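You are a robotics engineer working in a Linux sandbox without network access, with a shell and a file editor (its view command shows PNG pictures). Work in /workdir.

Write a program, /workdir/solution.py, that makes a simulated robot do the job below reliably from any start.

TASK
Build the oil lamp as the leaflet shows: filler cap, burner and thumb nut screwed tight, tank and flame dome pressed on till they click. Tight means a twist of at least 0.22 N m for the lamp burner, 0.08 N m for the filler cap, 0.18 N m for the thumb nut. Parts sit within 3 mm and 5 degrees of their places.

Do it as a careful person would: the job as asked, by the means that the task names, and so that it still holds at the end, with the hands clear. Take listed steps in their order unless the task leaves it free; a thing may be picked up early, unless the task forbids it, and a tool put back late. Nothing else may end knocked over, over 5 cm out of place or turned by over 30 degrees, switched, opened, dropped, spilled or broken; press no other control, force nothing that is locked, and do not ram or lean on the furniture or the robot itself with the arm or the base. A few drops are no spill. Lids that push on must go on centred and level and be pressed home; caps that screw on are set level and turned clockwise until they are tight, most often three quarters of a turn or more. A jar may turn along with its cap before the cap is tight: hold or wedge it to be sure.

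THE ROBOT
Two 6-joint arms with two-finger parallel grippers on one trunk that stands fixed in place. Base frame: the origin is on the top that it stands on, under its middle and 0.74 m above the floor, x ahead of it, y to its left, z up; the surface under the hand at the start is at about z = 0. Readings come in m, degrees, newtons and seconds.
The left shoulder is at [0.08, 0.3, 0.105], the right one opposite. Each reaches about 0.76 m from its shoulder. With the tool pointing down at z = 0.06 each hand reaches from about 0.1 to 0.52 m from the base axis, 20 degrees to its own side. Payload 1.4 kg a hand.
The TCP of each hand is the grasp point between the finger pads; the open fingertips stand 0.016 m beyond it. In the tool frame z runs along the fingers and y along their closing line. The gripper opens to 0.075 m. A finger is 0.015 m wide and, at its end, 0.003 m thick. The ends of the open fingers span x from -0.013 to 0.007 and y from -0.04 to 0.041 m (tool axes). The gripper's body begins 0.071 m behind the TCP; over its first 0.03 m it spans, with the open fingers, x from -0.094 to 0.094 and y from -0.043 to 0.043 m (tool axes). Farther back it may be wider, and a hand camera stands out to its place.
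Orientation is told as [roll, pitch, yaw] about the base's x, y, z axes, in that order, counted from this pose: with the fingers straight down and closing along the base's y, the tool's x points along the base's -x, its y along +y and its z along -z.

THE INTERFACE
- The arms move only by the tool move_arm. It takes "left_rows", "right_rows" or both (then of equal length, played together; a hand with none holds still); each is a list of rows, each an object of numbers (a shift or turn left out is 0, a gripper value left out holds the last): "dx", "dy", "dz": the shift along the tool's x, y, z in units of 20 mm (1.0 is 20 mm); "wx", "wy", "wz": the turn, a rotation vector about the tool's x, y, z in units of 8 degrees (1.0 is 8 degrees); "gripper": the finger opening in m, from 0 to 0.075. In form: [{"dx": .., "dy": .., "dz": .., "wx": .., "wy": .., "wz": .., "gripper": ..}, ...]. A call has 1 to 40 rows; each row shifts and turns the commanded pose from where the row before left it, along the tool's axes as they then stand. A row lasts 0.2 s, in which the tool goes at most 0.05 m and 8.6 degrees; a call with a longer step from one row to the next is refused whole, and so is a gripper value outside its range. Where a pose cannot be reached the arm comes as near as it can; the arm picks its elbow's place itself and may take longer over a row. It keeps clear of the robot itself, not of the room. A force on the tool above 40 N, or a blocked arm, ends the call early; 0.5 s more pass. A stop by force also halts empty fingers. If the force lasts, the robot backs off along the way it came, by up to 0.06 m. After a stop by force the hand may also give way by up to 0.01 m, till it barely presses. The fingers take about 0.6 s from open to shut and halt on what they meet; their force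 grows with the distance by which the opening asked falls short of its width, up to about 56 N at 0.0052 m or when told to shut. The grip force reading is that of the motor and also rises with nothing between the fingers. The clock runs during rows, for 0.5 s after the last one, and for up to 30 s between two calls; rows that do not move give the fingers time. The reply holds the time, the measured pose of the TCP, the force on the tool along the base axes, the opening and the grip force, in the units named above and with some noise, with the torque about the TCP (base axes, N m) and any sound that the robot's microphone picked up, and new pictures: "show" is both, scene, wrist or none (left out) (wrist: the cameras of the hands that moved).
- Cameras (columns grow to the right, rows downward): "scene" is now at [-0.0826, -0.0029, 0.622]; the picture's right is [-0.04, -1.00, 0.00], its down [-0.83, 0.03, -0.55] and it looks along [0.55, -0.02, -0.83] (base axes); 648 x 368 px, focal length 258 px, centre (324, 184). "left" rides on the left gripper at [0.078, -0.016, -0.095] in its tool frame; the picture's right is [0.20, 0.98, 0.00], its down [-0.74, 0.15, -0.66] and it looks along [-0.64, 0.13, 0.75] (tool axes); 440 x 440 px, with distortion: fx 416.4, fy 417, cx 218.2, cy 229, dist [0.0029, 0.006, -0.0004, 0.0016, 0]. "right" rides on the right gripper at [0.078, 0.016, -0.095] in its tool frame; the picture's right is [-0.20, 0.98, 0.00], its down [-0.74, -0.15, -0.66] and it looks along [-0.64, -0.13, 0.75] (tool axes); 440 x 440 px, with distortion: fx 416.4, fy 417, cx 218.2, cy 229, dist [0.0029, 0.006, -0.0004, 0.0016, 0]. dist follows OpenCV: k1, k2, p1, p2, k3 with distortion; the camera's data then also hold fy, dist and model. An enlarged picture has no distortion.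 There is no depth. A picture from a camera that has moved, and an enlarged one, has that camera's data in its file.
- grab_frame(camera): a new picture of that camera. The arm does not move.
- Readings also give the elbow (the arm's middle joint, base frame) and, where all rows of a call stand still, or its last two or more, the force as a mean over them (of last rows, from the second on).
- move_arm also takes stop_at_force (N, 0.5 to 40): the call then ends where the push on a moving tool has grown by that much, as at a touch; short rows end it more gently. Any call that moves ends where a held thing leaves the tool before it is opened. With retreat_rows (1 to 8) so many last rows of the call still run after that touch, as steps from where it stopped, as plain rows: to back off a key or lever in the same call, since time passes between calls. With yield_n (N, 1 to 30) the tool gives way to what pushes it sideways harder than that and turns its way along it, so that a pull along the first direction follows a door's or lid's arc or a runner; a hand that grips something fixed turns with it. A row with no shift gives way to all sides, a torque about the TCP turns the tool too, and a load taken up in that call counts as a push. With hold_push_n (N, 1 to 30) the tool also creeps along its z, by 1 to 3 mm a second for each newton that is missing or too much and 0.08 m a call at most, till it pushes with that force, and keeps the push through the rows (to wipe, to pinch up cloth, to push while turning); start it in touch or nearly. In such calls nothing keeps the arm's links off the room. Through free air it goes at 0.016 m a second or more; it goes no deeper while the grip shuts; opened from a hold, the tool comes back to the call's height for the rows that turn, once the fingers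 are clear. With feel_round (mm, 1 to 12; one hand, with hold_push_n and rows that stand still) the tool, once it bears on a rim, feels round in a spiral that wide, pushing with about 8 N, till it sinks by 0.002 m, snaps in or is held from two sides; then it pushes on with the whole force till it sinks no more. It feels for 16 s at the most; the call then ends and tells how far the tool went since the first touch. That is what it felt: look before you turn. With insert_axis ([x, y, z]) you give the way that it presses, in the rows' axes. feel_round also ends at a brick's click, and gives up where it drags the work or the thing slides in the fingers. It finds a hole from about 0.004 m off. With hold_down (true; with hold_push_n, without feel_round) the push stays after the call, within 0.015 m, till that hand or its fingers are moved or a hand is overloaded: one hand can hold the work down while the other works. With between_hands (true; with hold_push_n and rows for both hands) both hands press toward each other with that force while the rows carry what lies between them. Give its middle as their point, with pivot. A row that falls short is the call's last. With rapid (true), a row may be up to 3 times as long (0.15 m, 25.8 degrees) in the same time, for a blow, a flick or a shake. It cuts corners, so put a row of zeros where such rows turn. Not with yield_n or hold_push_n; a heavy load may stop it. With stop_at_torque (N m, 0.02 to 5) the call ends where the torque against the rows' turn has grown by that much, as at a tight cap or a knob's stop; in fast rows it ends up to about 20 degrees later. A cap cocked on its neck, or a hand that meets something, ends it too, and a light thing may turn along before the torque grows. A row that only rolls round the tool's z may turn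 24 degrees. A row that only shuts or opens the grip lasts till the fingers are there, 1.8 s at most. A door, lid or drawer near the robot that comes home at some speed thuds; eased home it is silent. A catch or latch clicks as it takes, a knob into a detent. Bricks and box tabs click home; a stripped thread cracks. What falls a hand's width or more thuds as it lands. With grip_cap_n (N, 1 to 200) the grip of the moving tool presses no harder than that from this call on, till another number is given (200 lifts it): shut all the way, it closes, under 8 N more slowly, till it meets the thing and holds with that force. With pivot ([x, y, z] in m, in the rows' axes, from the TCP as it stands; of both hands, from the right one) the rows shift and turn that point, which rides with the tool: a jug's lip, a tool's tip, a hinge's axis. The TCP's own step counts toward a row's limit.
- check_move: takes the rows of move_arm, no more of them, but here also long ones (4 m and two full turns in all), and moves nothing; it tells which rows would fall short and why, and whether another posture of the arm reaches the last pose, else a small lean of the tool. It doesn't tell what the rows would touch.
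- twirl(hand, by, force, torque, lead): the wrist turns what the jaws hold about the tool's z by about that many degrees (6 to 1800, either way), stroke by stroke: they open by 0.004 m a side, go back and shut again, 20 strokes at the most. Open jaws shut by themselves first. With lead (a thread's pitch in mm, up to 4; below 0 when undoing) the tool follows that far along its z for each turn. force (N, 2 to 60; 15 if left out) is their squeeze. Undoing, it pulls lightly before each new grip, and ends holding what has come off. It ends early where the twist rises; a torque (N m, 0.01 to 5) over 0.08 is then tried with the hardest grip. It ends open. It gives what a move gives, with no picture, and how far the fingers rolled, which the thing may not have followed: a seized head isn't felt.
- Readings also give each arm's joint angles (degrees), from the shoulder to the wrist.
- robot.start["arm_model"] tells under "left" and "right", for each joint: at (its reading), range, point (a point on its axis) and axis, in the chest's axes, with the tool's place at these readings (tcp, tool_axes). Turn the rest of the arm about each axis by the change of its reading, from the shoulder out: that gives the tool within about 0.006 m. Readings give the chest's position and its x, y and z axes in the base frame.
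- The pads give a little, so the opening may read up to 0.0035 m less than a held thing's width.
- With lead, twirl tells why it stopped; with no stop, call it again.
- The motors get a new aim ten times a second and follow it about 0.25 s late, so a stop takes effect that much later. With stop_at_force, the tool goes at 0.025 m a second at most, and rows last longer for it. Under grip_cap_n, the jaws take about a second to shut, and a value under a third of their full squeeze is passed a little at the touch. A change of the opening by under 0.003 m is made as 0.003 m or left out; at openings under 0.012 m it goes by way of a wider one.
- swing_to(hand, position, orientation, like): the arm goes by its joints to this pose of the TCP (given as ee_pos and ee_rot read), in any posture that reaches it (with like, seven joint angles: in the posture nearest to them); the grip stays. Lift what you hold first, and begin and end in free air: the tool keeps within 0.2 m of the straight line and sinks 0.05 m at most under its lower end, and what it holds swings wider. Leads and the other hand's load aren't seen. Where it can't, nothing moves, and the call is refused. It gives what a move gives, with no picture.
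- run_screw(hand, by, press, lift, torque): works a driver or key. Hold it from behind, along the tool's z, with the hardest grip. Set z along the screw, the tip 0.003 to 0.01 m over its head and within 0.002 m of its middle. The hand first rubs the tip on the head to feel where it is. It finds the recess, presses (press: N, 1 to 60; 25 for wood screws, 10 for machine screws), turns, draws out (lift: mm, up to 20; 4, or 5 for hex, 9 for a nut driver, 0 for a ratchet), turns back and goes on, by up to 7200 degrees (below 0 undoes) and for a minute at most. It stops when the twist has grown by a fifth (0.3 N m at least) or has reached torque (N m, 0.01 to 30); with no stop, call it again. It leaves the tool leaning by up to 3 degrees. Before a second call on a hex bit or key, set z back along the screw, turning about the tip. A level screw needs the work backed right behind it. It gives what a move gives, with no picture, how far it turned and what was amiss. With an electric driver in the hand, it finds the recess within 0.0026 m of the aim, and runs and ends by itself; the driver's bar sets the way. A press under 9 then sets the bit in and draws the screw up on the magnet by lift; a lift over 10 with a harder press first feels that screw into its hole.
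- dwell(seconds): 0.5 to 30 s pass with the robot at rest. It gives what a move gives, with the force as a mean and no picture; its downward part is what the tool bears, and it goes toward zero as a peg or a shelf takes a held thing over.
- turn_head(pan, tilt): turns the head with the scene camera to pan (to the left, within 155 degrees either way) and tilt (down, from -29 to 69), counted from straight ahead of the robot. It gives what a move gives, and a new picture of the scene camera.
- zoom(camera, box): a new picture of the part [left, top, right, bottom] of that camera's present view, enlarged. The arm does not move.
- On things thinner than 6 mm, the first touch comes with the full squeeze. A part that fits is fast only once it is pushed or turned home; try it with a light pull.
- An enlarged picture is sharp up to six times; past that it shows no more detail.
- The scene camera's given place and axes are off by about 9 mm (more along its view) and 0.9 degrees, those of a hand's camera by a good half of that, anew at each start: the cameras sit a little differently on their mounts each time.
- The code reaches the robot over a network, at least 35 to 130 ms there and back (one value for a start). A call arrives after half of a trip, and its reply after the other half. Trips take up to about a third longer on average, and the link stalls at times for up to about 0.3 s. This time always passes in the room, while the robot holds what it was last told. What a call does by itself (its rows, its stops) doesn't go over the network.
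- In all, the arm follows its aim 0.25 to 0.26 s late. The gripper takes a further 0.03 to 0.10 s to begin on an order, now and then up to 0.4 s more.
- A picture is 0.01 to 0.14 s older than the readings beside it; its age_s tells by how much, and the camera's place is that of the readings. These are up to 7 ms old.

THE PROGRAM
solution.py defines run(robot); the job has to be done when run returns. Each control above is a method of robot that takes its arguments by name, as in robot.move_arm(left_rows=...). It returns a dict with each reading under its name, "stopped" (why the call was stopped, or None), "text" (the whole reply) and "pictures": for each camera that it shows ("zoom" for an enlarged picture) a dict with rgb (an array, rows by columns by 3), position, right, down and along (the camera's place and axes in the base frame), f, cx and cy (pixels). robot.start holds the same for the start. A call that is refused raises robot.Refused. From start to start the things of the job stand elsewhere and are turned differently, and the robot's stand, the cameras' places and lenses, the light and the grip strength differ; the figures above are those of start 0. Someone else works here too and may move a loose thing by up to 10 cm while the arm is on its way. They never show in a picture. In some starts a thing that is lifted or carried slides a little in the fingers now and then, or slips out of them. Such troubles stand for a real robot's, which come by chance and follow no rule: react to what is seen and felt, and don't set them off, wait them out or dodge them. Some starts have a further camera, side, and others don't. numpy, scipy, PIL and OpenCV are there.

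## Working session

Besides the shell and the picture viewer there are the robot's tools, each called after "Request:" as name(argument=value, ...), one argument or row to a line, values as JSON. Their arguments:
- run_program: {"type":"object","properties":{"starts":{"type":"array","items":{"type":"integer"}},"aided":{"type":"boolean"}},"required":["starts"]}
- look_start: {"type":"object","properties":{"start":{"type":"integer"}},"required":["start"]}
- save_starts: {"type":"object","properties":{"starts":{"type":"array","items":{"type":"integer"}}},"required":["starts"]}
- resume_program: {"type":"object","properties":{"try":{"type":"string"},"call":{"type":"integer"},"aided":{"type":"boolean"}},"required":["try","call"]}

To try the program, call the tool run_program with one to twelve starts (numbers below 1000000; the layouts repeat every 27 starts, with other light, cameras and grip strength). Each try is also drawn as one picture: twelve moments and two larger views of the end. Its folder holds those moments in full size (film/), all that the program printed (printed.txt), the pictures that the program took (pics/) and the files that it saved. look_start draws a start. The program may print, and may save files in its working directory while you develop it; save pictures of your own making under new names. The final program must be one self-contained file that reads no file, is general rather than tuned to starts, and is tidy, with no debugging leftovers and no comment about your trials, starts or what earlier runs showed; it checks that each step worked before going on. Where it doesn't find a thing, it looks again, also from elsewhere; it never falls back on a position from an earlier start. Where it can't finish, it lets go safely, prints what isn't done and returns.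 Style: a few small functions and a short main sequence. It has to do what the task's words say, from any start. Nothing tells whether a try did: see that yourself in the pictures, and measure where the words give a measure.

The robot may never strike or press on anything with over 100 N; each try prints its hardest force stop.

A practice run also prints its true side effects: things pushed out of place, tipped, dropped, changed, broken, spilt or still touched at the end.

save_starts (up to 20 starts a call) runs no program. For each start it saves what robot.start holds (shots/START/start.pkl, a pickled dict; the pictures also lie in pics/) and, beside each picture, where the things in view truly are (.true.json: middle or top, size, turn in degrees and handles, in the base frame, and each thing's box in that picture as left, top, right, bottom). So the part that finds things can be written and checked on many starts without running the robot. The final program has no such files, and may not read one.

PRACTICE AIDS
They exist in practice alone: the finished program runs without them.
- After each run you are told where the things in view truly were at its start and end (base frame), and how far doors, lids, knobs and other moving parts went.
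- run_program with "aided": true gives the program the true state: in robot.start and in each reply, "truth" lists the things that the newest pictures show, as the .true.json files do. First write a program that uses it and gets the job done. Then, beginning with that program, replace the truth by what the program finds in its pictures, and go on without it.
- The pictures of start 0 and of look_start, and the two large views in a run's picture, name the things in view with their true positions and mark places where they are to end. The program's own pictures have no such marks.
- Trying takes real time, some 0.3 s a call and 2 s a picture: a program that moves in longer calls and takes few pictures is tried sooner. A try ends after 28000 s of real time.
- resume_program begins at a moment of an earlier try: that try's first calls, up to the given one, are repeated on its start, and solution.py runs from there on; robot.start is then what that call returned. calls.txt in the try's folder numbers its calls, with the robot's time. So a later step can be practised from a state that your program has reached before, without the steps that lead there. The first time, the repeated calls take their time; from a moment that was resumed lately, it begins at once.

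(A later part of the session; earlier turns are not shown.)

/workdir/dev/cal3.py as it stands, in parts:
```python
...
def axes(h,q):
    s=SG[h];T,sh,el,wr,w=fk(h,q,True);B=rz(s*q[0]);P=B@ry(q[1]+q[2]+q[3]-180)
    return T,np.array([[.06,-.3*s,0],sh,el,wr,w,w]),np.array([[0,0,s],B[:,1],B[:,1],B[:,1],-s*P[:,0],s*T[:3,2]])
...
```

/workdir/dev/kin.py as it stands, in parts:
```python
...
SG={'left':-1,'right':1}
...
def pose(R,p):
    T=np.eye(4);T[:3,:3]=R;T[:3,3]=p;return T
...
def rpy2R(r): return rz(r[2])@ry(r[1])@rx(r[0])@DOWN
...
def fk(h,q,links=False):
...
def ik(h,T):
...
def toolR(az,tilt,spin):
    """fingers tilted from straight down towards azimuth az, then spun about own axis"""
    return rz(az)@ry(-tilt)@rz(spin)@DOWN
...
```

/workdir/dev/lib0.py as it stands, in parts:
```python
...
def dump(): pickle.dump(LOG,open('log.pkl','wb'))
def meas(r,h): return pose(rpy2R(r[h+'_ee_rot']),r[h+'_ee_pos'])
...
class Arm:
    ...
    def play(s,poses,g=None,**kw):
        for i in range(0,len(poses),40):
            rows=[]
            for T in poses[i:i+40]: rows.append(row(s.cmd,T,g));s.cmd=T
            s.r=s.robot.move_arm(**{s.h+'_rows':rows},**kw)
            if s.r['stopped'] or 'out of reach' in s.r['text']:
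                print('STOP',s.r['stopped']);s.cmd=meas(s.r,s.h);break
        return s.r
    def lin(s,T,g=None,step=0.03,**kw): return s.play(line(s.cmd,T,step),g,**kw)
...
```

View /tmp/a.png

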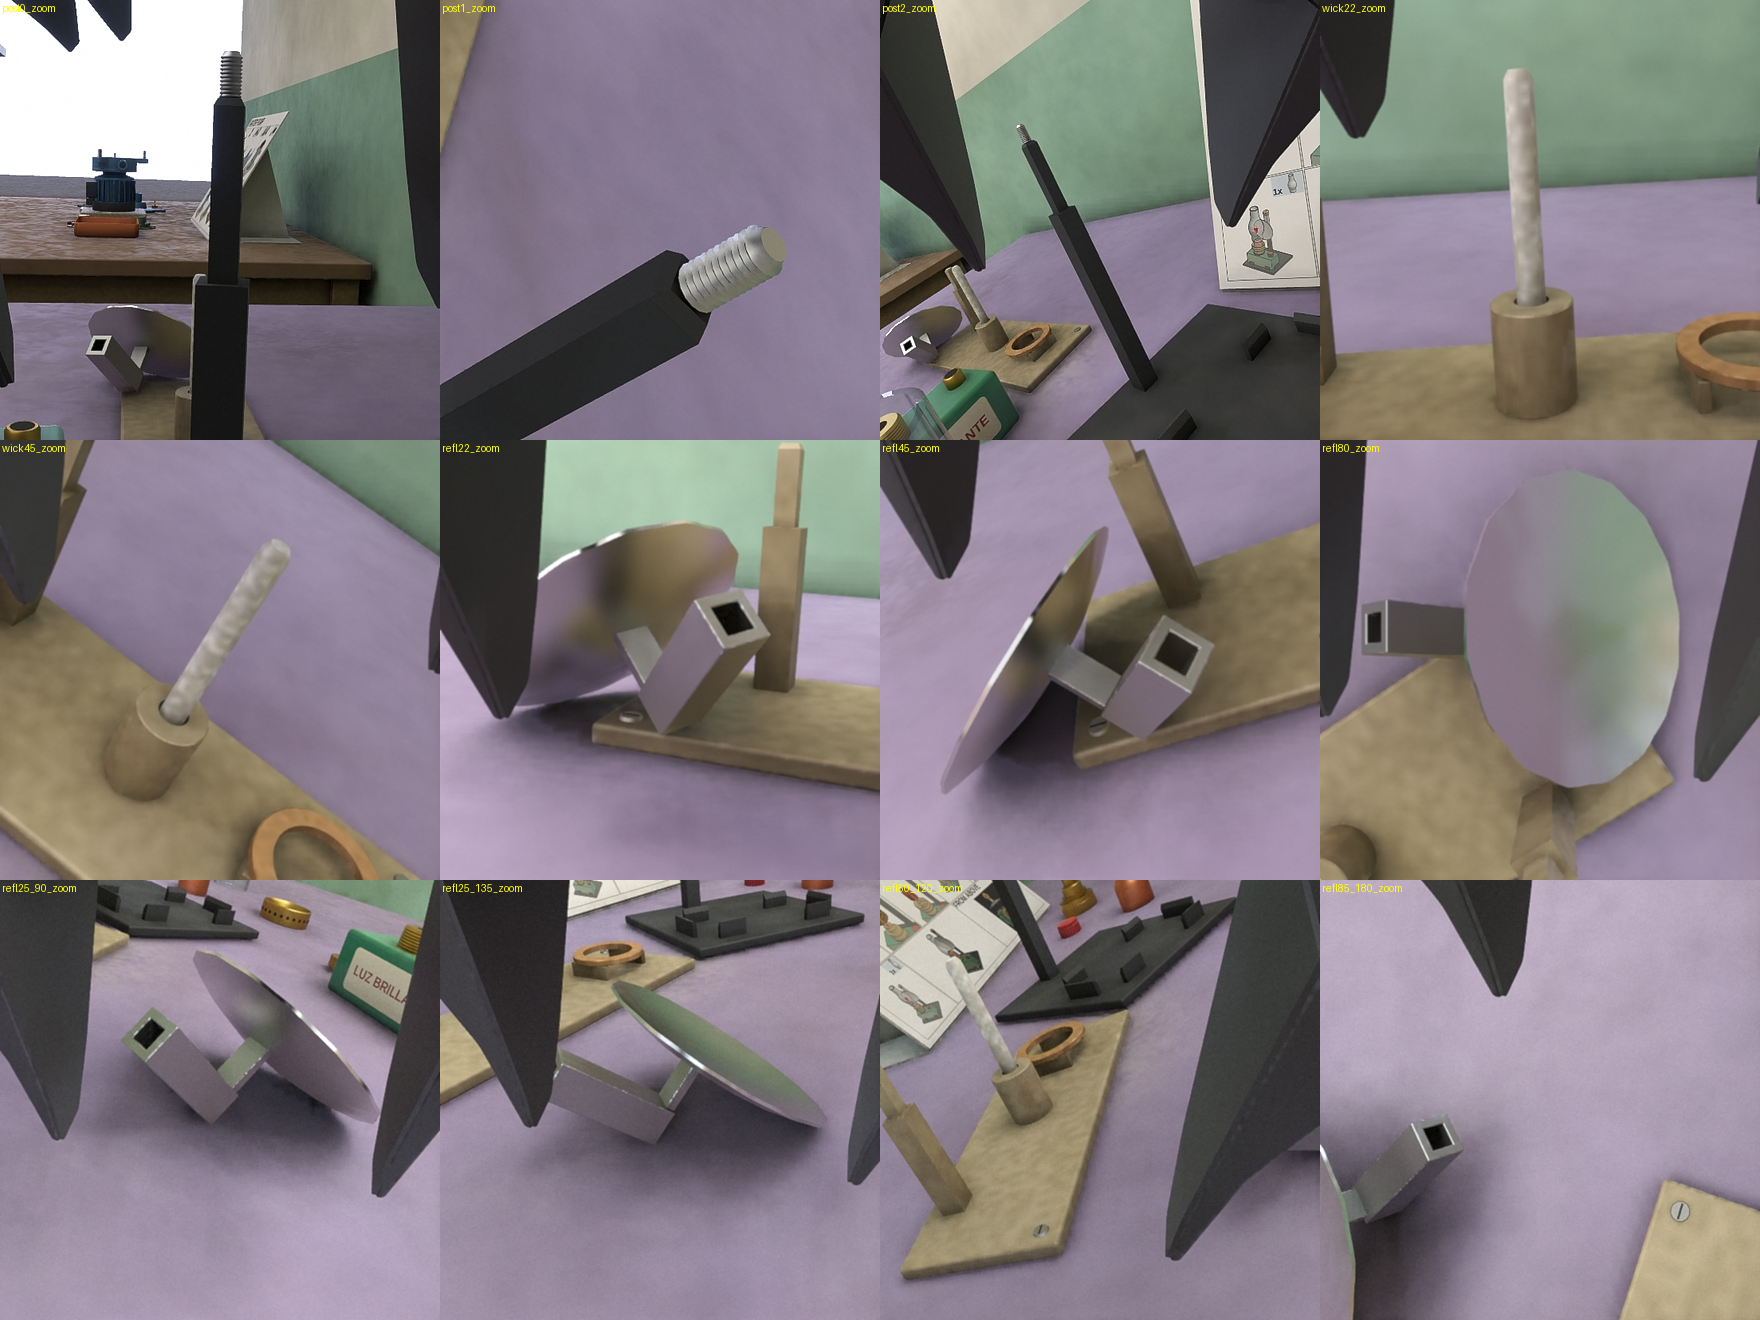

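View /tmp/b.png

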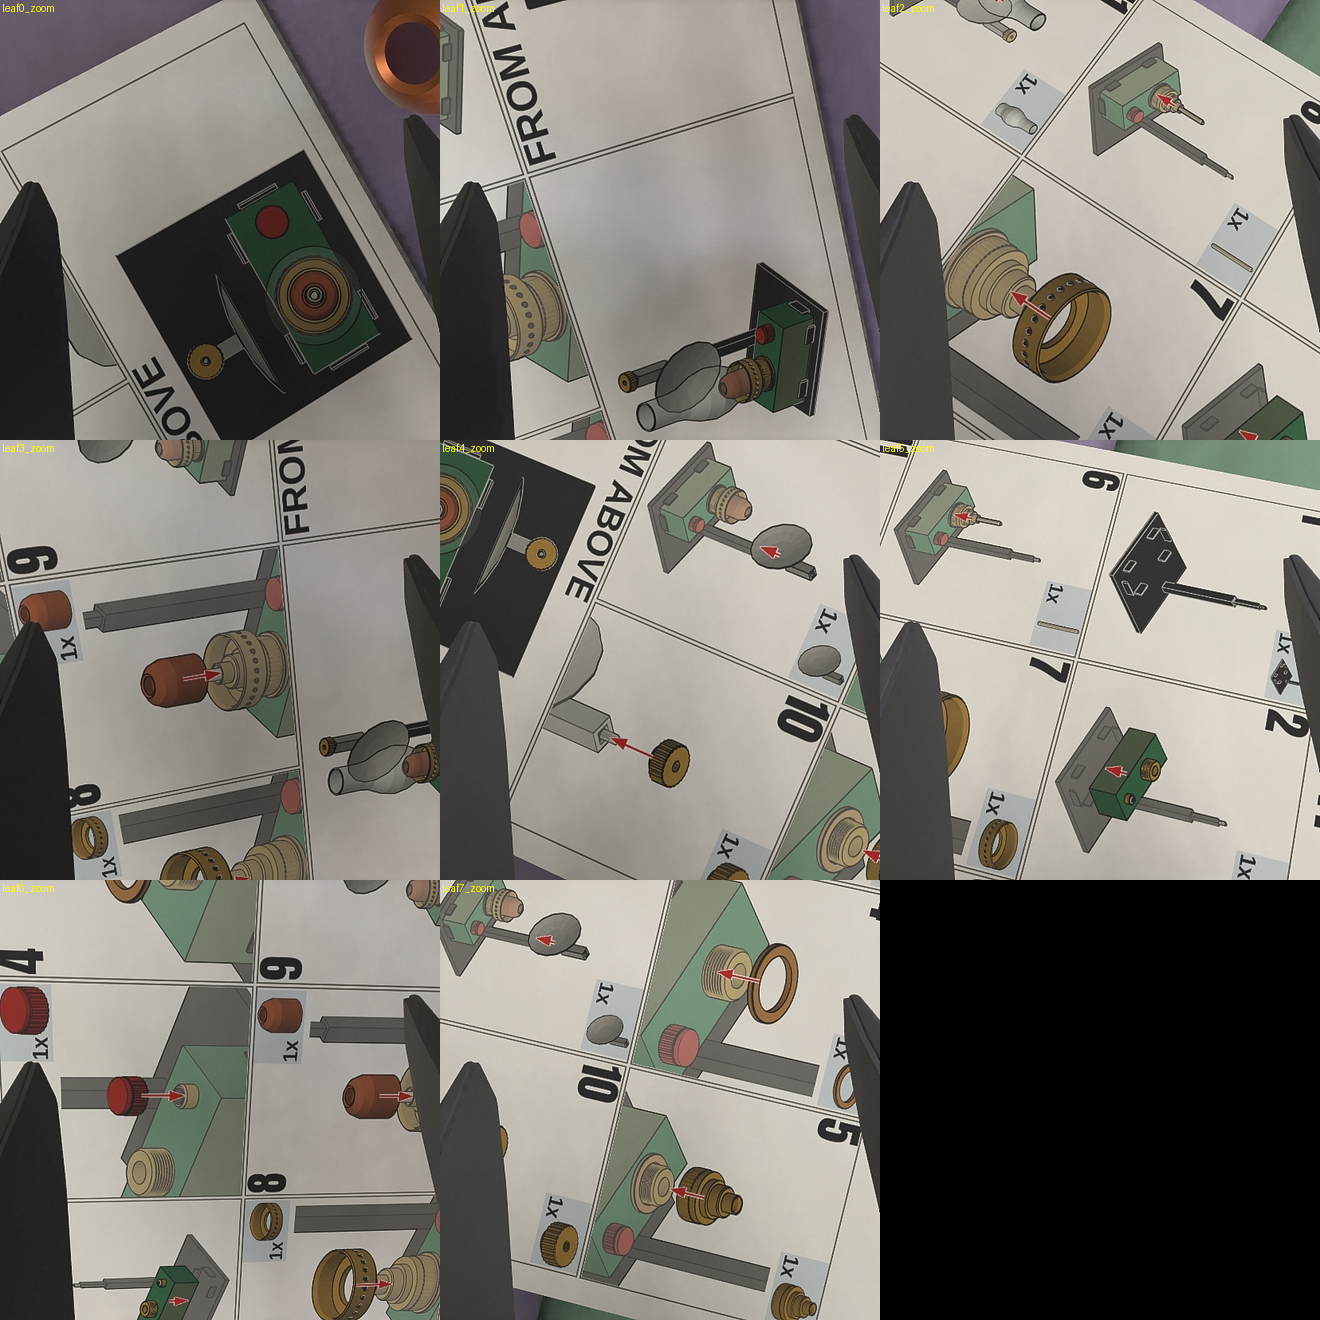

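```bash
cd /workdir/dev; cat ../runs/010_start0/solution.py | head -70; python3 -c "
import pickle
L=pickle.load(open('../runs/010_start0/log.pkl','rb'))
print(len(L)); print([ (d['tag']) for d in L][:80]); print(L[10].keys())
"; ls ../runs/009_start0 ../runs/006_start0 ../runs/007_start0 | tr '\n' ' '
```

```text
import sys,time; sys.path.insert(0,'/workdir/dev')
from lib0 import *
def run(robot):
    L=Arm(robot,'left');R=Arm(robot,'right');tr=truth(robot.start)
    keep(robot.start,'start');rise(L,R)
    lf=tr['leaflet'];Rl=rz(lf['yaw']+90);c=np.array(lf['centre'])*[1,1,0]
    pts=np.array([c+Rl@[-.095+.52*z,y,z] for y in np.linspace(-.19,.19,9) for z in np.linspace(.02,.25,6)])
    rng=np.random.default_rng(1)
    for A in (R,L):
        h=A.h;home=A.cmd;n=0
        for it in range(30000):
            pos=rng.uniform([.2,-.45,.04],[.5,.3,.3])
            az=np.degrees(np.arctan2(pos[1]+.3*SG[h],pos[0]-.06))
            T=pose(toolR(az+rng.uniform(-70,70),max(0,rng.uniform(-20,80)),0)@rz(rng.uniform(-100,100)),pos)
            q=ik(h,T)
            if margin(q)<4: continue
            C=T@CAM[h];X=(pts-C[:3,3])@C[:3,:3];uv=X[:,:2]/X[:,2:]
            if ((abs(uv[:,0])<.4)&(abs(uv[:,1])<.5)&(X[:,2]>0)&(X[:,2]<.36)).sum()<14: continue
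            if (C[:3,3]-pts.mean(0))@Rl@[-.88,0,.46]<.14: continue
            if clearance(h,q,tr)<.025: continue
            r=goto(A,T,tr,m=.02)
            if r is None: continue
            r=A.play([A.cmd]*5,show='wrist')
            keep(r,f'{h}{n:02d}',cmd=A.cmd,hand=h);n+=1
            if n>=32: break
        goto(A,home,tr)
    for g in(.075,.05,.025,.0):
        keep(robot.move_arm(left_rows=[{'gripper':g},{'dz':0}],right_rows=[{'gripper':g},{'dz':0}],show='wrist'),f'fing{int(g*1000)}')
    dump()
69
['start', 'right00', 'right01', 'right02', 'right03', 'right04', 'right05', 'right06', 'right07', 'right08', 'right09', 'right10', 'right11', 'right12', 'right13', 'right14', 'right15', 'right16', 'right17', 'right18', 'right19', 'right20', 'right21', 'right22', 'right23', 'right24', 'right25', 'right26', 'right27', 'right28', 'right29', 'right30', 'right31', 'left00', 'left01', 'left02', 'left03', 'left04', 'left05', 'left06', 'left07', 'left08', 'left09', 'left10', 'left11', 'left12', 'left13', 'left14', 'left15', 'left16', 'left17', 'left18', 'left19', 'left20', 'left21', 'left22', 'left23', 'left24', 'left25', 'left26', 'left27', 'left28', 'left29', 'left30', 'left31', 'fing75', 'fing50', 'fing25', 'fing0']
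dict_keys(['stopped', 'time', 'left_ee_pos', 'left_ee_rot', 'left_wrist_force', 'left_mean force', 'left_torque', 'left_finger_gap', 'left_grasp_force', 'left_joint angles', 'left_elbow', 'right_ee_pos', 'right_ee_rot', 'right_wrist_force', 'right_mean force', 'right_torque', 'right_finger_gap', 'right_grasp_force', 'right_joint angles', 'right_elbow', "right joints allow a turn about the tool's z of", 'chest position', 'chest axes', 'head pan, tilt', 'truth', 'pictures', 'tag', 'cmd', 'hand'])
../runs/006_start0: film film.png out.txt pics printed.txt solution.py  ../runs/007_start0: calls.txt film film.png fing0_right.png fing20_right.png fing40_right.png fing60_right.png fing75_right.png log.pkl out.txt pics printed.txt self.pkl solution.py  ../runs/009_start0: calls.txt film film.png log.pkl pics printed.txt right00_right.png right01_right.png right02_right.png right03_right.png right04_right.png right05_right.png right06_right.png right07_right.png right08_right.png right09_right.png right10_right.png right11_right.png right12_right.png right13_right.png right14_right.png right15_right.png right16_right.png right17_right.png right18_right.png right19_right.png right20_right.png right21_right.png right22_right.png right23_right.png right24_right.png right25_right.png right26_right.png right27_right.png right28_right.png right29_right.png right30_right.png right31_right.png right32_right.png right33_right.png right34_right.png right35_right.png right36_right.png right37_right.png right38_right.png right39_right.png right40_right.png right41_right.png right42_right.png right43_right.png right44_right.png right45_right.png right46_right.png right47_right.png right48_right.png right49_right.png right50_right.png right51_right.png right52_right.png right53_right.png right54_right.png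 right55_right.png right56_right.png right57_right.png right58_right.png right59_right.png solution.py start_left.png start_right.png start_scene.png 
```

```bash
cd /workdir/dev; cat > kp1.py <<'E'
from cal3 import *
for run in ['010_start0','010_start7','010_start4','010_start6']:
  L=pickle.load(open(f'../runs/{run}/log.pkl','rb'))
  for h in SG:
    E=[];Tq=[]
    for d in L:
        if d.get('hand')!=h: continue
        q=ik(h,pose(rpy2R(d[h+'_ee_rot']),d[h+'_ee_pos']));e=ik(h,d['cmd'])-q
        T,P,A=axes(h,q);F=np.array(d[h+'_mean force']);M=np.array(d[h+'_torque'])
        tau=np.array([A[j]@(M+np.cross(T[:3,3]-P[j],F)) for j in range(6)])
        E.append(e);Tq.append(tau)
    E=np.array(E);Tq=np.array(Tq)
    print(run,h,'kp',np.array([np.polyfit(np.radians(E[:,j]),-Tq[:,j],1)[0] for j in range(6)]).round(1),'corr',np.array([np.corrcoef(E[:,j],-Tq[:,j])[0,1] for j in range(6)]).round(2),'|e|',np.percentile(abs(E),80,axis=0).round(2),'tau',np.percentile(abs(Tq),80,axis=0).round(2))
print(L[5]['left_ee_pos'],L[5]['left_ee_rot'],L[5]['left_joint angles'])
E
python3 kp1.py
```

```text
010_start0 left kp [42.6 -0.7 -0.9 -6.3  0.5  1.5] corr [ 0.27 -0.02 -0.02 -0.14  0.03  0.17] |e| [0.15 0.64 0.83 1.01 0.72 0.67] tau [0.41 0.41 0.88 0.8  0.18 0.12]
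010_start0 right kp [ 10.9 -12.9  10.6 -24.2   3.2   3.2] corr [ 0.1  -0.29  0.11 -0.61  0.42  0.44] |e| [0.16 0.41 0.41 0.82 0.69 0.63] tau [0.33 0.34 0.86 0.62 0.09 0.09]
010_start7 left kp [-7.  10.8 -3.3 -2.3  2.8  3.6] corr [-0.03  0.2  -0.05 -0.06  0.17  0.34] |e| [0.08 0.43 0.6  0.82 0.64 0.52] tau [0.36 0.37 0.74 0.57 0.11 0.12]
010_start7 right kp [ 61.4  -7.9  12.5 -12.9   1.7   1.5] corr [ 0.55 -0.15  0.17 -0.41  0.18  0.33] |e| [0.14 0.32 0.5  0.96 0.71 0.71] tau [0.3  0.4  0.82 0.62 0.08 0.06]
010_start4 left kp [37.4 10.  -5.5  4.3  0.7  3. ] corr [ 0.27  0.26 -0.13  0.13  0.04  0.33] |e| [0.13 0.73 0.92 1.06 0.57 0.64] tau [0.31 0.48 0.89 0.77 0.16 0.13]
010_start4 right kp [  0.9   2.6  20.4 -16.3   2.5   1.5] corr [ 0.01  0.04  0.21 -0.47  0.23  0.24] |e| [0.21 0.4  0.53 1.33 0.67 0.57] tau [0.29 0.38 0.78 0.58 0.11 0.07]
010_start6 left kp [-13.4  -1.2  -2.3 -18.3   1.4   1.8] corr [-0.09 -0.02 -0.03 -0.37  0.09  0.19] |e| [0.14 0.43 0.72 0.85 0.7  0.59] tau [0.4  0.47 0.94 0.77 0.14 0.09]
010_start6 right kp [ 18.3 -11.   26.4 -11.1   0.6   0.9] corr [ 0.2  -0.18  0.38 -0.29  0.08  0.15] |e| [0.16 0.34 0.62 0.95 0.73 0.76] tau [0.27 0.47 0.79 0.57 0.1  0.08]
[0.3268, 0.4487, 0.2789] [0.4, -49.3, 29.4] [-28.7, -20.3, 0.0, 96.7, 54.4, 91.0, 0.5]
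```

```bash
cd /workdir; cat > solution.py <<'E'
import sys,time; sys.path.insert(0,'/workdir/dev')
from lib0 import *
def run(robot):
    A=Arm(robot,'right');h='right';out=[]
    T=A.cmd.copy();T[2,3]+=.01;A.lin(T,g=0.0)
    A.lin(pose(toolR(-25,0,0),[.33,-.45,.13]))
    q=ik(h,A.cmd)
    def go(q,tag,n=1,hold=2,**kw):
        a=ik(h,A.cmd);r=A.play([fk(h,a+(q-a)*(i+1)/n) for i in range(n)]+[fk(h,q)]*hold,**kw)
        out.append(dict(tag=tag,cmd=ik(h,A.cmd),q=ik(h,meas(r,h)),F=r['right_wrist_force'],Fm=r.get('right_mean force'),M=r['right_torque'],t=r['time']))
    go(q,'0')
    for d,n in((.15,12),(-.15,20),(.3,10),(-.3,10),(.7,5),(-.7,5),(2,2),(-2,2)):
        for i in range(n): q=q+d*np.array([1,1,1,1,1,1]);go(q,f's{d}')
    go(q,'h');go(q,'h',hold=10)
    for n in(1,4,10):
        for d in(3,-3,-3,3): q=q+d;go(q,f'n{n}',n=n)
    T=pose(toolR(-25,0,0),[.33,-.45,.03]);A.lin(T)
    for z in list(np.arange(.022,-.0021,-.003))+list(np.arange(.001,.023,.003)):
        T[2,3]=z;go(ik(h,T),'z%.3f'%z)
    T[2,3]=.003;q=ik(h,T);go(q,'p')
    for j in range(6):
        s=[.7,.7,.7,2,2,3][j]
        for d in(1,0,-1,0): go(q+np.eye(6)[j]*d*s,f'j{j}')
    T[2,3]=.1;A.lin(T)
    pickle.dump(out,open('out.pkl','wb'))
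E
```

```text
(no output)
```

Request:
run_program(
  starts=[0],
  aided=true,
)

```text
start 0: the program crashed; ended at 90 s after 72 calls; force stops 0; side effects: none; picture: runs/011_start0/film.png
truly, at the start (base frame, m): lamp stand middle [0.389, -0.005, 0.106], turned -11.0 degrees; cork washer middle [0.405, 0.225, 0.02], turned -90.0 degrees; lamp wick middle [0.405, 0.295, 0.06], turned -90.0 degrees; chimney collar middle [0.193, 0.055, 0.01], turned -116.0 degrees; glass chimney middle [0.216, -0.06, 0.08], turned 164.0 degrees; tin reflector middle [0.374, 0.407, 0.023], turned 147.0 degrees; oil tank middle [0.27, 0.184, 0.033], turned 6.0 degrees; lamp burner middle [0.249, -0.242, 0.022], turned -96.0 degrees; flame dome middle [0.455, -0.312, 0.02], turned -34.0 degrees; filler cap middle [0.434, -0.158, 0.008], turned 110.0 degrees; thumb nut middle [0.094, -0.18, 0.007], turned -178.0 degrees; leaflet middle [0.609, -0.151, 0.133], turned -90.0 degrees
truly, at the end (base frame, m): lamp stand middle [0.389, -0.005, 0.106], turned -11.0 degrees; cork washer middle [0.405, 0.225, 0.02], turned -90.0 degrees; lamp wick middle [0.405, 0.295, 0.06], turned -90.0 degrees; chimney collar middle [0.193, 0.055, 0.01], turned -116.0 degrees; glass chimney middle [0.216, -0.06, 0.08], turned 164.0 degrees; tin reflector middle [0.374, 0.407, 0.023], turned 147.0 degrees; oil tank middle [0.27, 0.184, 0.033], turned 6.0 degrees; lamp burner middle [0.249, -0.242, 0.022], turned -96.0 degrees; flame dome middle [0.455, -0.312, 0.02], turned -34.0 degrees; filler cap middle [0.434, -0.158, 0.008], turned 110.0 degrees; thumb nut middle [0.094, -0.18, 0.007], turned -178.0 degrees; leaflet middle [0.609, -0.151, 0.133], turned -90.0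 degrees
Traceback (most recent call last):
  File "solution.py", line 16, in run
    for d in(3,-3,-3,3): q=q+d;go(q,f'n{n}',n=n)
                               ~~^^^^^^^^^^^^^^^
  File "solution.py", line 9, in go
    a=ik(h,A.cmd);r=A.play([fk(h,a+(q-a)*(i+1)/n) for i in range(n)]+[fk(h,q)]*hold,**kw)
                    ~~~~~~^^^^^^^^^^^^^^^^^^^^^^^^^^^^^^^^^^^^^^^^^^^^^^^^^^^^^^^^^^^^^^^
  File "/workdir/dev/lib0.py", line 28, in play
    s.r=s.robot.move_arm(**{s.h+'_rows':rows},**kw)
        ~~~~~~~~~~~~~~~~^^^^^^^^^^^^^^^^^^^^^^^^^^^
Refused: row 1 steps farther than a row can; nothing moved
```

```bash
cd /workdir; sed -i 's/for n in(1,4,10):/for n in(2,4,10):/' solution.py
```

```text
(no output)
```

Request:
run_program(
  starts=[0],
  aided=true,
)

```text
start 0: the program ran to its end; ended at 170 s after 127 calls; force stops 0; side effects: none; picture: runs/012_start0/film.png
truly, at the start (base frame, m): lamp stand middle [0.389, -0.005, 0.106], turned -11.0 degrees; cork washer middle [0.405, 0.225, 0.02], turned -90.0 degrees; lamp wick middle [0.405, 0.295, 0.06], turned -90.0 degrees; chimney collar middle [0.193, 0.055, 0.01], turned -116.0 degrees; glass chimney middle [0.216, -0.06, 0.08], turned 164.0 degrees; tin reflector middle [0.374, 0.407, 0.023], turned 147.0 degrees; oil tank middle [0.27, 0.184, 0.033], turned 6.0 degrees; lamp burner middle [0.249, -0.242, 0.022], turned -96.0 degrees; flame dome middle [0.455, -0.312, 0.02], turned -34.0 degrees; filler cap middle [0.434, -0.158, 0.008], turned 110.0 degrees; thumb nut middle [0.094, -0.18, 0.007], turned -178.0 degrees; leaflet middle [0.609, -0.151, 0.133], turned -90.0 degrees
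truly, at the end (base frame, m): lamp stand middle [0.389, -0.005, 0.106], turned -11.0 degrees; cork washer middle [0.405, 0.225, 0.02], turned -90.0 degrees; lamp wick middle [0.405, 0.295, 0.06], turned -90.0 degrees; chimney collar middle [0.193, 0.055, 0.01], turned -116.0 degrees; glass chimney middle [0.216, -0.06, 0.08], turned 164.0 degrees; tin reflector middle [0.374, 0.407, 0.023], turned 147.0 degrees; oil tank middle [0.27, 0.184, 0.033], turned 6.0 degrees; lamp burner middle [0.249, -0.242, 0.022], turned -96.0 degrees; flame dome middle [0.455, -0.312, 0.02], turned -34.0 degrees; filler cap middle [0.434, -0.158, 0.008], turned 110.0 degrees; thumb nut middle [0.094, -0.18, 0.007], turned -178.0 degrees; leaflet middle [0.609, -0.151, 0.133], turned -90.0 degrees
```

```bash
cd /workdir/dev; cat > kp2.py <<'E'
from cal3 import *
np.set_printoptions(precision=2,suppress=True,linewidth=190)
O=pickle.load(open('../runs/012_start0/out.pkl','rb'));h='right'
pq=O[0]['q']
for i,d in enumerate(O):
    T,P,A=axes(h,d['q']);F=np.array(d['Fm'] if d['Fm'] is not None else d['F']);M=np.array(d['M'])
    tau=np.array([A[j]@(M+np.cross(T[:3,3]-P[j],F)) for j in range(6)])
    if d['tag'][0] in 'zpj': print('%-7s'%d['tag'],'e',d['cmd']-d['q'],'tau',-tau,'F',F.round(0),(T[:3,3]*1e3).round(1))
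    else: print('%-6s'%d['tag'],'e',d['cmd']-d['q'],'dq',d['q']-pq)
    pq=d['q']
E
python3 kp2.py
```

```text
0      e [-0.15 -0.    0.17 -0.67  0.07 -0.55] dq [0. 0. 0. 0. 0. 0.]
s0.15  e [-0.01  0.1   0.18 -0.54  0.21 -0.41] dq [0.01 0.05 0.13 0.02 0.01 0.01]
s0.15  e [ 0.03  0.1   0.09 -0.29  0.35 -0.27] dq [ 0.11  0.15  0.25 -0.1   0.02  0.01]
s0.15  e [ 0.09  0.21  0.13 -0.2   0.49 -0.21] dq [0.1  0.04 0.1  0.06 0.01 0.1 ]
s0.15  e [ 0.01  0.21 -0.29 -0.01  0.4   0.01] dq [ 0.23  0.15  0.58 -0.04  0.24 -0.07]
s0.15  e [-0.12  0.37 -0.22  0.12  0.35  0.08] dq [ 0.28 -0.01  0.07  0.02  0.2   0.08]
s0.15  e [ 0.07  0.54 -0.29  0.28  0.49  0.26] dq [-0.03 -0.02  0.23 -0.01  0.01 -0.03]
s0.15  e [ 0.15  0.13 -0.03  0.27  0.61  0.45] dq [ 0.07  0.56 -0.11  0.15  0.03 -0.03]
s0.15  e [-0.03  0.35 -0.25  0.53  0.37  0.17] dq [ 0.33 -0.07  0.37 -0.11  0.39  0.43]
s0.15  e [0.05 0.14 0.03 0.52 0.5  0.35] dq [ 0.07  0.36 -0.12  0.16  0.02 -0.03]
s0.15  e [ 0.06  0.26 -0.19  0.56  0.44  0.35] dq [0.14 0.02 0.36 0.11 0.21 0.14]
s0.15  e [ 0.13  0.32 -0.16  0.64  0.49  0.32] dq [0.08 0.1  0.12 0.08 0.1  0.18]
s0.15  e [0.06 0.01 0.1  0.23 0.6  0.55] dq [ 0.22  0.45 -0.11  0.56  0.04 -0.08]
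s-0.15 e [ 0.03 -0.09  0.03  0.06  0.35  0.42] dq [-0.12 -0.04 -0.08  0.02  0.1  -0.02]
s-0.15 e [ 0.02 -0.28  0.26 -0.03  0.22  0.22] dq [-0.15  0.04 -0.38 -0.06 -0.02  0.05]
s-0.15 e [ 0.05 -0.3  -0.02  0.01  0.17  0.14] dq [-0.17 -0.13  0.13 -0.19 -0.1  -0.07]
s-0.15 e [-0.23 -0.28 -0.17 -0.2  -0.07 -0.03] dq [ 0.13 -0.17  0.01  0.06  0.09  0.02]
s-0.15 e [-0.29 -0.18 -0.29 -0.24 -0.21 -0.2 ] dq [-0.09 -0.25 -0.03 -0.12 -0.02  0.01]
s-0.15 e [-0.08 -0.42  0.19 -0.43 -0.24 -0.29] dq [-0.36  0.09 -0.63  0.04 -0.12 -0.06]
s-0.15 e [-0.09 -0.49  0.1  -0.51 -0.38 -0.5 ] dq [-0.14 -0.08 -0.06 -0.07 -0.01  0.06]
s-0.15 e [-0.1  -0.18  0.17 -0.45 -0.3  -0.4 ] dq [-0.14 -0.46 -0.22 -0.21 -0.23 -0.24]
s-0.15 e [-0.07 -0.27  0.18 -0.62 -0.45 -0.48] dq [-0.18 -0.06 -0.16  0.02 -0.01 -0.08]
s-0.15 e [-0.23 -0.44  0.36 -0.68 -0.68 -0.63] dq [ 0.    0.02 -0.33 -0.09  0.08  0.  ]
s-0.15 e [-0.06 -0.2   0.06 -0.28 -0.5  -0.46] dq [-0.32 -0.39  0.15 -0.55 -0.33 -0.32]
s-0.15 e [-0.02 -0.32 -0.   -0.36 -0.34 -0.42] dq [-0.19 -0.04 -0.08 -0.07 -0.31 -0.19]
s-0.15 e [-0.09 -0.33 -0.14 -0.46 -0.48 -0.39] dq [-0.09 -0.14 -0.01 -0.05 -0.01 -0.19]
s-0.15 e [-0.15 -0.38  0.01 -0.52 -0.4  -0.45] dq [-0.08 -0.1  -0.3  -0.09 -0.23 -0.08]
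s-0.15 e [-0.16 -0.1  -0.09 -0.36 -0.4  -0.36] dq [-0.14 -0.43 -0.05 -0.32 -0.15 -0.24]
s-0.15 e [-0.19 -0.31  0.07 -0.56 -0.54 -0.49] dq [-0.11  0.06 -0.31  0.06 -0.01 -0.01]
s-0.15 e [-0.19 -0.2  -0.02 -0.35 -0.44 -0.49] dq [-0.16 -0.26 -0.06 -0.37 -0.25 -0.15]
s-0.15 e [-0.14 -0.35  0.21 -0.59 -0.56 -0.35] dq [-0.19  0.   -0.39  0.09 -0.03 -0.29]
s-0.15 e [-0.06 -0.08  0.02 -0.23 -0.44 -0.36] dq [-0.24 -0.42  0.04 -0.5  -0.27 -0.14]
s-0.15 e [-0.08 -0.3   0.3  -0.44 -0.56 -0.39] dq [-0.12  0.07 -0.43  0.06 -0.03 -0.12]
s0.3   e [ 0.22  0.06 -0.08 -0.13 -0.2   0.02] dq [-0.01 -0.06  0.67 -0.01 -0.06 -0.11]
s0.3   e [ 0.19  0.24  0.05  0.07 -0.04  0.09] dq [0.33 0.12 0.17 0.1  0.14 0.23]
s0.3   e [ 0.3   0.28 -0.01  0.39  0.22  0.5 ] dq [ 0.19  0.26  0.36 -0.02  0.04 -0.11]
s0.3   e [0.02 0.33 0.   0.34 0.45 0.62] dq [0.58 0.25 0.29 0.36 0.07 0.18]
s0.3   e [ 0.01  0.22 -0.02  0.48  0.59  0.61] dq [0.31 0.4  0.33 0.16 0.16 0.31]
s0.3   e [0.21 0.03 0.07 0.3  0.61 0.71] dq [0.11 0.49 0.21 0.48 0.28 0.21]
s0.3   e [0.12 0.14 0.26 0.23 0.39 0.41] dq [0.39 0.2  0.11 0.37 0.52 0.59]
s0.3   e [0.16 0.07 0.24 0.42 0.56 0.46] dq [0.26 0.37 0.32 0.11 0.13 0.26]
s0.3   e [0.15 0.06 0.09 0.39 0.63 0.44] dq [0.31 0.31 0.45 0.33 0.23 0.32]
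s0.3   e [0.02 0.32 0.02 0.41 0.44 0.21] dq [0.43 0.04 0.37 0.28 0.49 0.53]
s-0.3  e [ 0.04 -0.08  0.08  0.04  0.24  0.04] dq [-0.33  0.1  -0.36  0.07 -0.1  -0.13]
s-0.3  e [-0.04 -0.38  0.61 -0.29 -0.04 -0.25] dq [-0.21 -0.   -0.83  0.03 -0.03 -0.01]
s-0.3  e [-0.13 -0.51  0.51 -0.56 -0.32 -0.63] dq [-0.22 -0.17 -0.21 -0.02 -0.02  0.08]
s-0.3  e [-0.06 -0.32  0.19 -0.53 -0.41 -0.47] dq [-0.36 -0.49  0.02 -0.33 -0.21 -0.47]
s-0.3  e [-0.03 -0.46  0.2  -0.59 -0.59 -0.43] dq [-0.34 -0.16 -0.3  -0.24 -0.12 -0.34]
s-0.3  e [-0.06 -0.14 -0.05 -0.29 -0.43 -0.36] dq [-0.27 -0.63 -0.06 -0.6  -0.46 -0.37]
s-0.3  e [-0.1  -0.18 -0.17 -0.43 -0.59 -0.39] dq [-0.27 -0.26 -0.18 -0.16 -0.13 -0.27]
s-0.3  e [-0.03 -0.09 -0.14 -0.38 -0.42 -0.23] dq [-0.37 -0.39 -0.33 -0.35 -0.48 -0.47]
s-0.3  e [-0.02  0.03 -0.42 -0.43 -0.47 -0.52] dq [-0.31 -0.42 -0.02 -0.25 -0.25 -0.01]
s-0.3  e [ 0.05 -0.2  -0.12 -0.44 -0.28 -0.45] dq [-0.37 -0.08 -0.6  -0.28 -0.49 -0.37]
s0.7   e [ 0.05  0.28 -0.13  0.2   0.24  0.14] dq [0.71 0.22 0.71 0.05 0.18 0.1 ]
s0.7   e [0.19 0.06 0.4  0.1  0.7  0.79] dq [0.56 0.92 0.17 0.8  0.24 0.05]
s0.7   e [0.09 0.37 0.01 0.33 0.59 0.59] dq [0.8  0.39 1.09 0.47 0.81 0.9 ]
s0.7   e [ 0.15  0.35 -0.09  0.38  0.61  0.65] dq [0.64 0.73 0.8  0.65 0.68 0.64]
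s0.7   e [0.19 0.24 0.13 0.29 0.61 0.48] dq [0.66 0.81 0.48 0.8  0.7  0.87]
s-0.7  e [ 0.   -0.4   0.05 -0.4   0.02 -0.1 ] dq [-0.52 -0.07 -0.62 -0.01 -0.11 -0.12]
s-0.7  e [ 0.08 -0.41  0.13 -0.67 -0.45 -0.32] dq [-0.78 -0.69 -0.78 -0.44 -0.23 -0.48]
s-0.7  e [ 0.17 -0.32  0.05 -0.4  -0.47 -0.33] dq [-0.78 -0.79 -0.62 -0.97 -0.68 -0.69]
s-0.7  e [ 0.11 -0.17  0.06 -0.49 -0.44 -0.29] dq [-0.65 -0.85 -0.71 -0.61 -0.73 -0.75]
s-0.7  e [-0.05 -0.09 -0.14 -0.22 -0.56 -0.46] dq [-0.53 -0.78 -0.5  -0.97 -0.58 -0.53]
s2     e [0.1  0.08 0.23 0.31 0.3  0.4 ] dq [1.85 1.83 1.63 1.47 1.14 1.14]
s2     e [0.09 0.41 0.02 0.42 0.42 0.58] dq [2.   1.68 2.2  1.89 1.88 1.81]
s-2    e [-0.07 -0.3   0.04 -0.59 -0.53 -0.47] dq [-1.84 -1.29 -2.02 -0.99 -1.05 -0.94]
s-2    e [-0.23 -0.1  -0.07 -0.46 -0.68 -0.54] dq [-1.84 -2.2  -1.89 -2.14 -1.85 -1.93]
h      e [-0.24 -0.12 -0.02 -0.49 -0.68 -0.55] dq [ 0.01  0.02 -0.05  0.03  0.    0.01]
h      e [-0.22 -0.08 -0.03 -0.43 -0.67 -0.52] dq [-0.02 -0.05  0.01 -0.06 -0.01 -0.02]
n2     e [ 0.04  0.19 -0.13  0.39  0.49  0.63] dq [2.74 2.74 3.1  2.18 1.84 1.84]
n2     e [-0.08  0.07 -0.17 -0.55 -0.48 -0.49] dq [-2.87 -2.89 -2.96 -2.05 -2.03 -1.88]
n2     e [ 0.03 -0.22  0.24 -0.58 -0.56 -0.63] dq [-3.12 -2.7  -3.41 -2.98 -2.92 -2.87]
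n2     e [0.14 0.08 0.11 0.37 0.5  0.73] dq [2.89 2.7  3.14 2.05 1.94 1.65]
n4     e [ 0.09 -0.03  0.44  0.23  0.7   0.58] dq [3.05 3.11 2.67 3.14 2.8  3.14]
n4     e [-0.06 -0.23  0.01 -0.52 -0.59 -0.66] dq [-2.85 -2.8  -2.58 -2.25 -1.7  -1.75]
n4     e [-0.06 -0.56  0.61 -1.02 -0.48 -0.51] dq [-3.   -2.67 -3.59 -2.5  -3.11 -3.16]
n4     e [0.19 0.11 0.59 0.05 0.7  0.48] dq [2.75 2.33 3.02 1.93 1.81 2.02]
n10    e [0.12 0.11 0.02 0.22 0.5  0.51] dq [3.07 3.   3.57 2.83 3.21 2.97]
n10    e [ 0.04  0.07 -0.28 -0.25 -0.37 -0.57] dq [-2.92 -2.97 -2.7  -2.53 -2.13 -1.93]
n10    e [-0.1  -0.39  0.09 -0.75 -0.65 -0.74] dq [-2.86 -2.54 -3.37 -2.5  -2.72 -2.83]
n10    e [0.19 0.15 0.23 0.36 0.7  0.37] dq [2.71 2.46 2.86 1.89 1.66 1.89]
z0.022  e [ 0.03  0.35 -0.08 -0.2   0.51  0.33] tau [ 0.05  0.23  0.14 -0.05  0.   -0.  ] F [-0. -0.  1.] [ 329.8 -448.7   23.6]
z0.019  e [ 0.    0.59 -0.23 -0.19  0.51  0.3 ] tau [ 0.01  0.21  0.02 -0.16  0.01  0.02] F [-0.  0.  1.] [ 329.5 -448.3   21.3]
z0.016  e [ 0.07  0.55 -0.07 -0.41  0.51  0.27] tau [-0.01  0.26  0.1  -0.11 -0.04  0.05] F [-0.  0.  1.] [ 329.3 -448.6   18.8]
z0.013  e [ 0.03  0.54 -0.13 -0.55  0.49  0.23] tau [ 0.08  0.78  0.6  -0.04 -0.   -0.02] F [ 0. -0.  3.] [ 328.6 -448.    15.7]
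z0.010  e [ 0.09  0.84  0.03 -1.01  0.49  0.29] tau [-0.02  3.62  2.9  -0.03 -0.06  0.01] F [ 2. -1. 12.] [ 328.  -448.1   15.1]
z0.007  e [ 0.06  1.05  0.31 -1.49  0.49  0.26] tau [-0.1   5.3   3.91 -0.36  0.05  0.01] F [ 1. -0. 18.] [ 328.1 -447.9   14.4]
z0.004  e [ 0.2   1.34  0.42 -1.99  0.49  0.3 ] tau [-0.23  7.06  5.2  -0.5   0.09  0.03] F [ 2. -0. 24.] [ 326.9 -448.2   13.6]
z0.001  e [ 0.06  1.52  0.55 -2.6   0.47  0.26] tau [-0.09  7.98  5.68 -0.69  0.02  0.03] F [ 1. -0. 27.] [ 326.  -446.9   12.4]
z-0.002 e [ 0.05  1.46  0.79 -3.09  0.45  0.25] tau [-0.08  8.77  6.4  -0.66  0.03  0.01] F [ 2. -1. 30.] [ 325.5 -446.6   10.3]
z0.001  e [ 0.08  1.42  0.62 -2.67  0.46  0.28] tau [-0.07  8.22  5.87 -0.73  0.01  0.03] F [ 1. -1. 28.] [ 325.9 -447.    12.2]
z0.004  e [ 0.09  1.28  0.37 -2.08  0.47  0.29] tau [-0.08  7.39  5.39 -0.57  0.02 -0.01] F [ 2. -1. 25.] [ 326.5 -447.3   13.2]
z0.007  e [ 0.13  1.04  0.32 -1.49  0.49  0.33] tau [-0.    6.07  4.4  -0.43 -0.01  0.01] F [ 1. -1. 20.] [ 327.9 -448.3   14.4]
z0.010  e [ 0.17  0.68  0.17 -1.08  0.49  0.27] tau [-0.13  3.85  2.3  -0.71  0.05 -0.03] F [-1.  1. 13.] [ 328.  -448.6   14.8]
z0.013  e [ 0.06  0.33  0.04 -0.7   0.48  0.26] tau [-0.07  1.44  0.38 -0.71  0.02  0.05] F [-2.  1.  6.] [ 328.5 -448.2   15.3]
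z0.016  e [ 0.09  0.2  -0.35 -0.08  0.49  0.29] tau [ 0.01  0.41 -0.22 -0.5  -0.04  0.02] F [-2.  1.  2.] [ 328.5 -448.4   15.9]
z0.019  e [ 0.05  0.04 -0.29  0.42  0.41  0.25] tau [-0.08 -0.2  -0.34 -0.15  0.07 -0.01] F [-1.  1. -0.] [ 330.5 -449.4   17.9]
z0.022  e [-0.   -0.13 -0.25  0.65  0.42  0.2 ] tau [-0.05 -0.25 -0.19  0.06  0.03  0.02] F [-0.  0. -1.] [ 331.5 -449.6   20. ]
p       e [ 0.09  1.19  0.73 -2.15  0.49  0.29] tau [-0.11  7.24  5.33 -0.4   0.04  0.02] F [ 2. -1. 24.] [ 328.  -448.1   13. ]
j0      e [ 0.12  1.05  0.84 -2.28 -0.23  0.22] tau [ 0.25  7.32  5.32 -0.53 -0.2   0.01] F [ 1. -1. 24.] [ 328.7 -446.7   12.8]
j0      e [-0.08  1.    0.87 -2.36 -0.13  0.22] tau [-0.44  7.55  5.54 -0.48  0.07  0.06] F [ 2.  0. 25.] [ 327.3 -448.7   12.7]
j0      e [-0.19  1.21  0.55 -2.11  0.68  0.21] tau [-0.64  7.79  5.95 -0.29  0.33 -0.05] F [ 3.  0. 26.] [ 326.5 -449.1   12.5]
j0      e [ 0.2   1.21  0.6  -2.15  0.58  0.1 ] tau [-0.09  7.7   5.53 -0.61  0.03 -0.02] F [ 1. -0. 26.] [ 327.3 -447.9   12.7]
j1      e [ 0.03  1.39  0.65 -2.18  0.45  0.03] tau [-0.05  8.31  5.81 -0.78  0.03 -0.05] F [ 1. -0. 28.] [ 327.  -447.1   10.3]
j1      e [ 0.18  1.    0.89 -2.43  0.57  0.08] tau [-0.12  7.51  5.48 -0.5   0.08 -0.05] F [ 2. -0. 25.] [ 327.5 -447.9   12.8]
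j1      e [ 0.18  0.86  0.69 -1.88  0.52  0.08] tau [-0.05  6.07  4.76 -0.18  0.05 -0.05] F [ 2. -1. 20.] [ 329.2 -449.    14.5]
j1      e [ 0.1   1.39  0.5  -1.92  0.4   0.1 ] tau [-0.02  7.33  5.23 -0.62  0.01 -0.01] F [ 1. -1. 25.] [ 327.9 -448.2   13.1]
j2      e [ 0.24  1.66  0.65 -1.54  0.51  0.04] tau [-0.26  8.42  6.78 -0.28  0.09 -0.04] F [ 4. -1. 28.] [ 326.6 -448.    12.3]
j2      e [ 0.21  0.99  0.91 -2.43  0.47  0.01] tau [-0.22  7.4   5.47 -0.46  0.09 -0.01] F [ 2. -0. 25.] [ 327.4 -448.3   12.8]
j2      e [ 0.29  1.06  0.56 -2.45  0.49  0.09] tau [-0.2   6.43  4.77 -0.38  0.07 -0.02] F [ 2. -0. 21.] [ 329.  -449.7   14.3]
j2      e [ 0.26  1.15  0.74 -2.22  0.48  0.06] tau [-0.26  7.    5.37 -0.25  0.12  0.01] F [ 3. -1. 23.] [ 327.4 -448.6   12.9]
j3      e [ 0.32  1.28  0.56 -0.27  0.47  0.02] tau [-0.27  6.88  5.57  0.01  0.11 -0.02] F [ 4. -1. 22.] [ 326.3 -448.4   13. ]
j3      e [ 0.17  1.07  0.81 -2.31  0.47  0.07] tau [-0.27  7.28  5.34 -0.47  0.1   0.03] F [ 2. -0. 24.] [ 327.5 -448.2   12.8]
j3      e [ 0.09  1.14  0.8  -4.17  0.49  0.09] tau [-0.15  7.67  5.34 -0.75  0.1  -0.03] F [ 1.  0. 26.] [ 328.3 -448.1   13. ]
j3      e [ 0.18  1.14  0.81 -2.27  0.38  0.08] tau [-0.11  7.61  5.3  -0.74  0.04 -0.07] F [ 1.  0. 26.] [ 327.6 -448.6   13.1]
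j4      e [ 0.3   1.06  0.9  -2.38  2.27  0.1 ] tau [-0.55  7.2   5.28 -0.5   0.27 -0.07] F [ 2.  1. 24.] [ 327.1 -449.4   13.1]
j4      e [ 0.13  1.    0.87 -2.39  0.37  0.03] tau [-0.18  7.4   5.23 -0.66  0.11 -0.03] F [ 1. -0. 25.] [ 327.4 -448.2   12.7]
j4      e [ 0.19  1.19  0.63 -2.06 -1.31  0.09] tau [ 0.08  7.48  5.43 -0.53 -0.12  0.02] F [ 1. -1. 25.] [ 327.9 -447.8   12.6]
j4      e [ 0.2   1.05  0.76 -2.25  0.47  0.1 ] tau [-0.16  7.55  5.32 -0.67  0.04 -0.  ] F [ 1. -0. 25.] [ 327.4 -448.3   12.5]
j5      e [ 0.09  1.04  0.83 -2.27  0.09  0.89] tau [-0.06  7.37  5.41 -0.49  0.01  0.11] F [ 2. -1. 25.] [ 328.1 -447.4   12.7]
j5      e [ 0.23  1.04  0.96 -2.41  0.28 -0.97] tau [-0.3   7.26  5.32 -0.48  0.19 -0.12] F [ 2.  0. 24.] [ 327.8 -448.4   13.2]
j5      e [ 0.2   1.16  1.01 -2.34  0.69 -1.  ] tau [-0.49  7.13  5.21 -0.45  0.25 -0.13] F [ 2.  1. 24.] [ 328.2 -449.7   13.9]
j5      e [ 0.19  1.16  0.94 -2.34  0.48  0.89] tau [-0.16  7.21  5.12 -0.65  0.04  0.08] F [ 1. -0. 24.] [ 327.9 -449.2   13.7]
```

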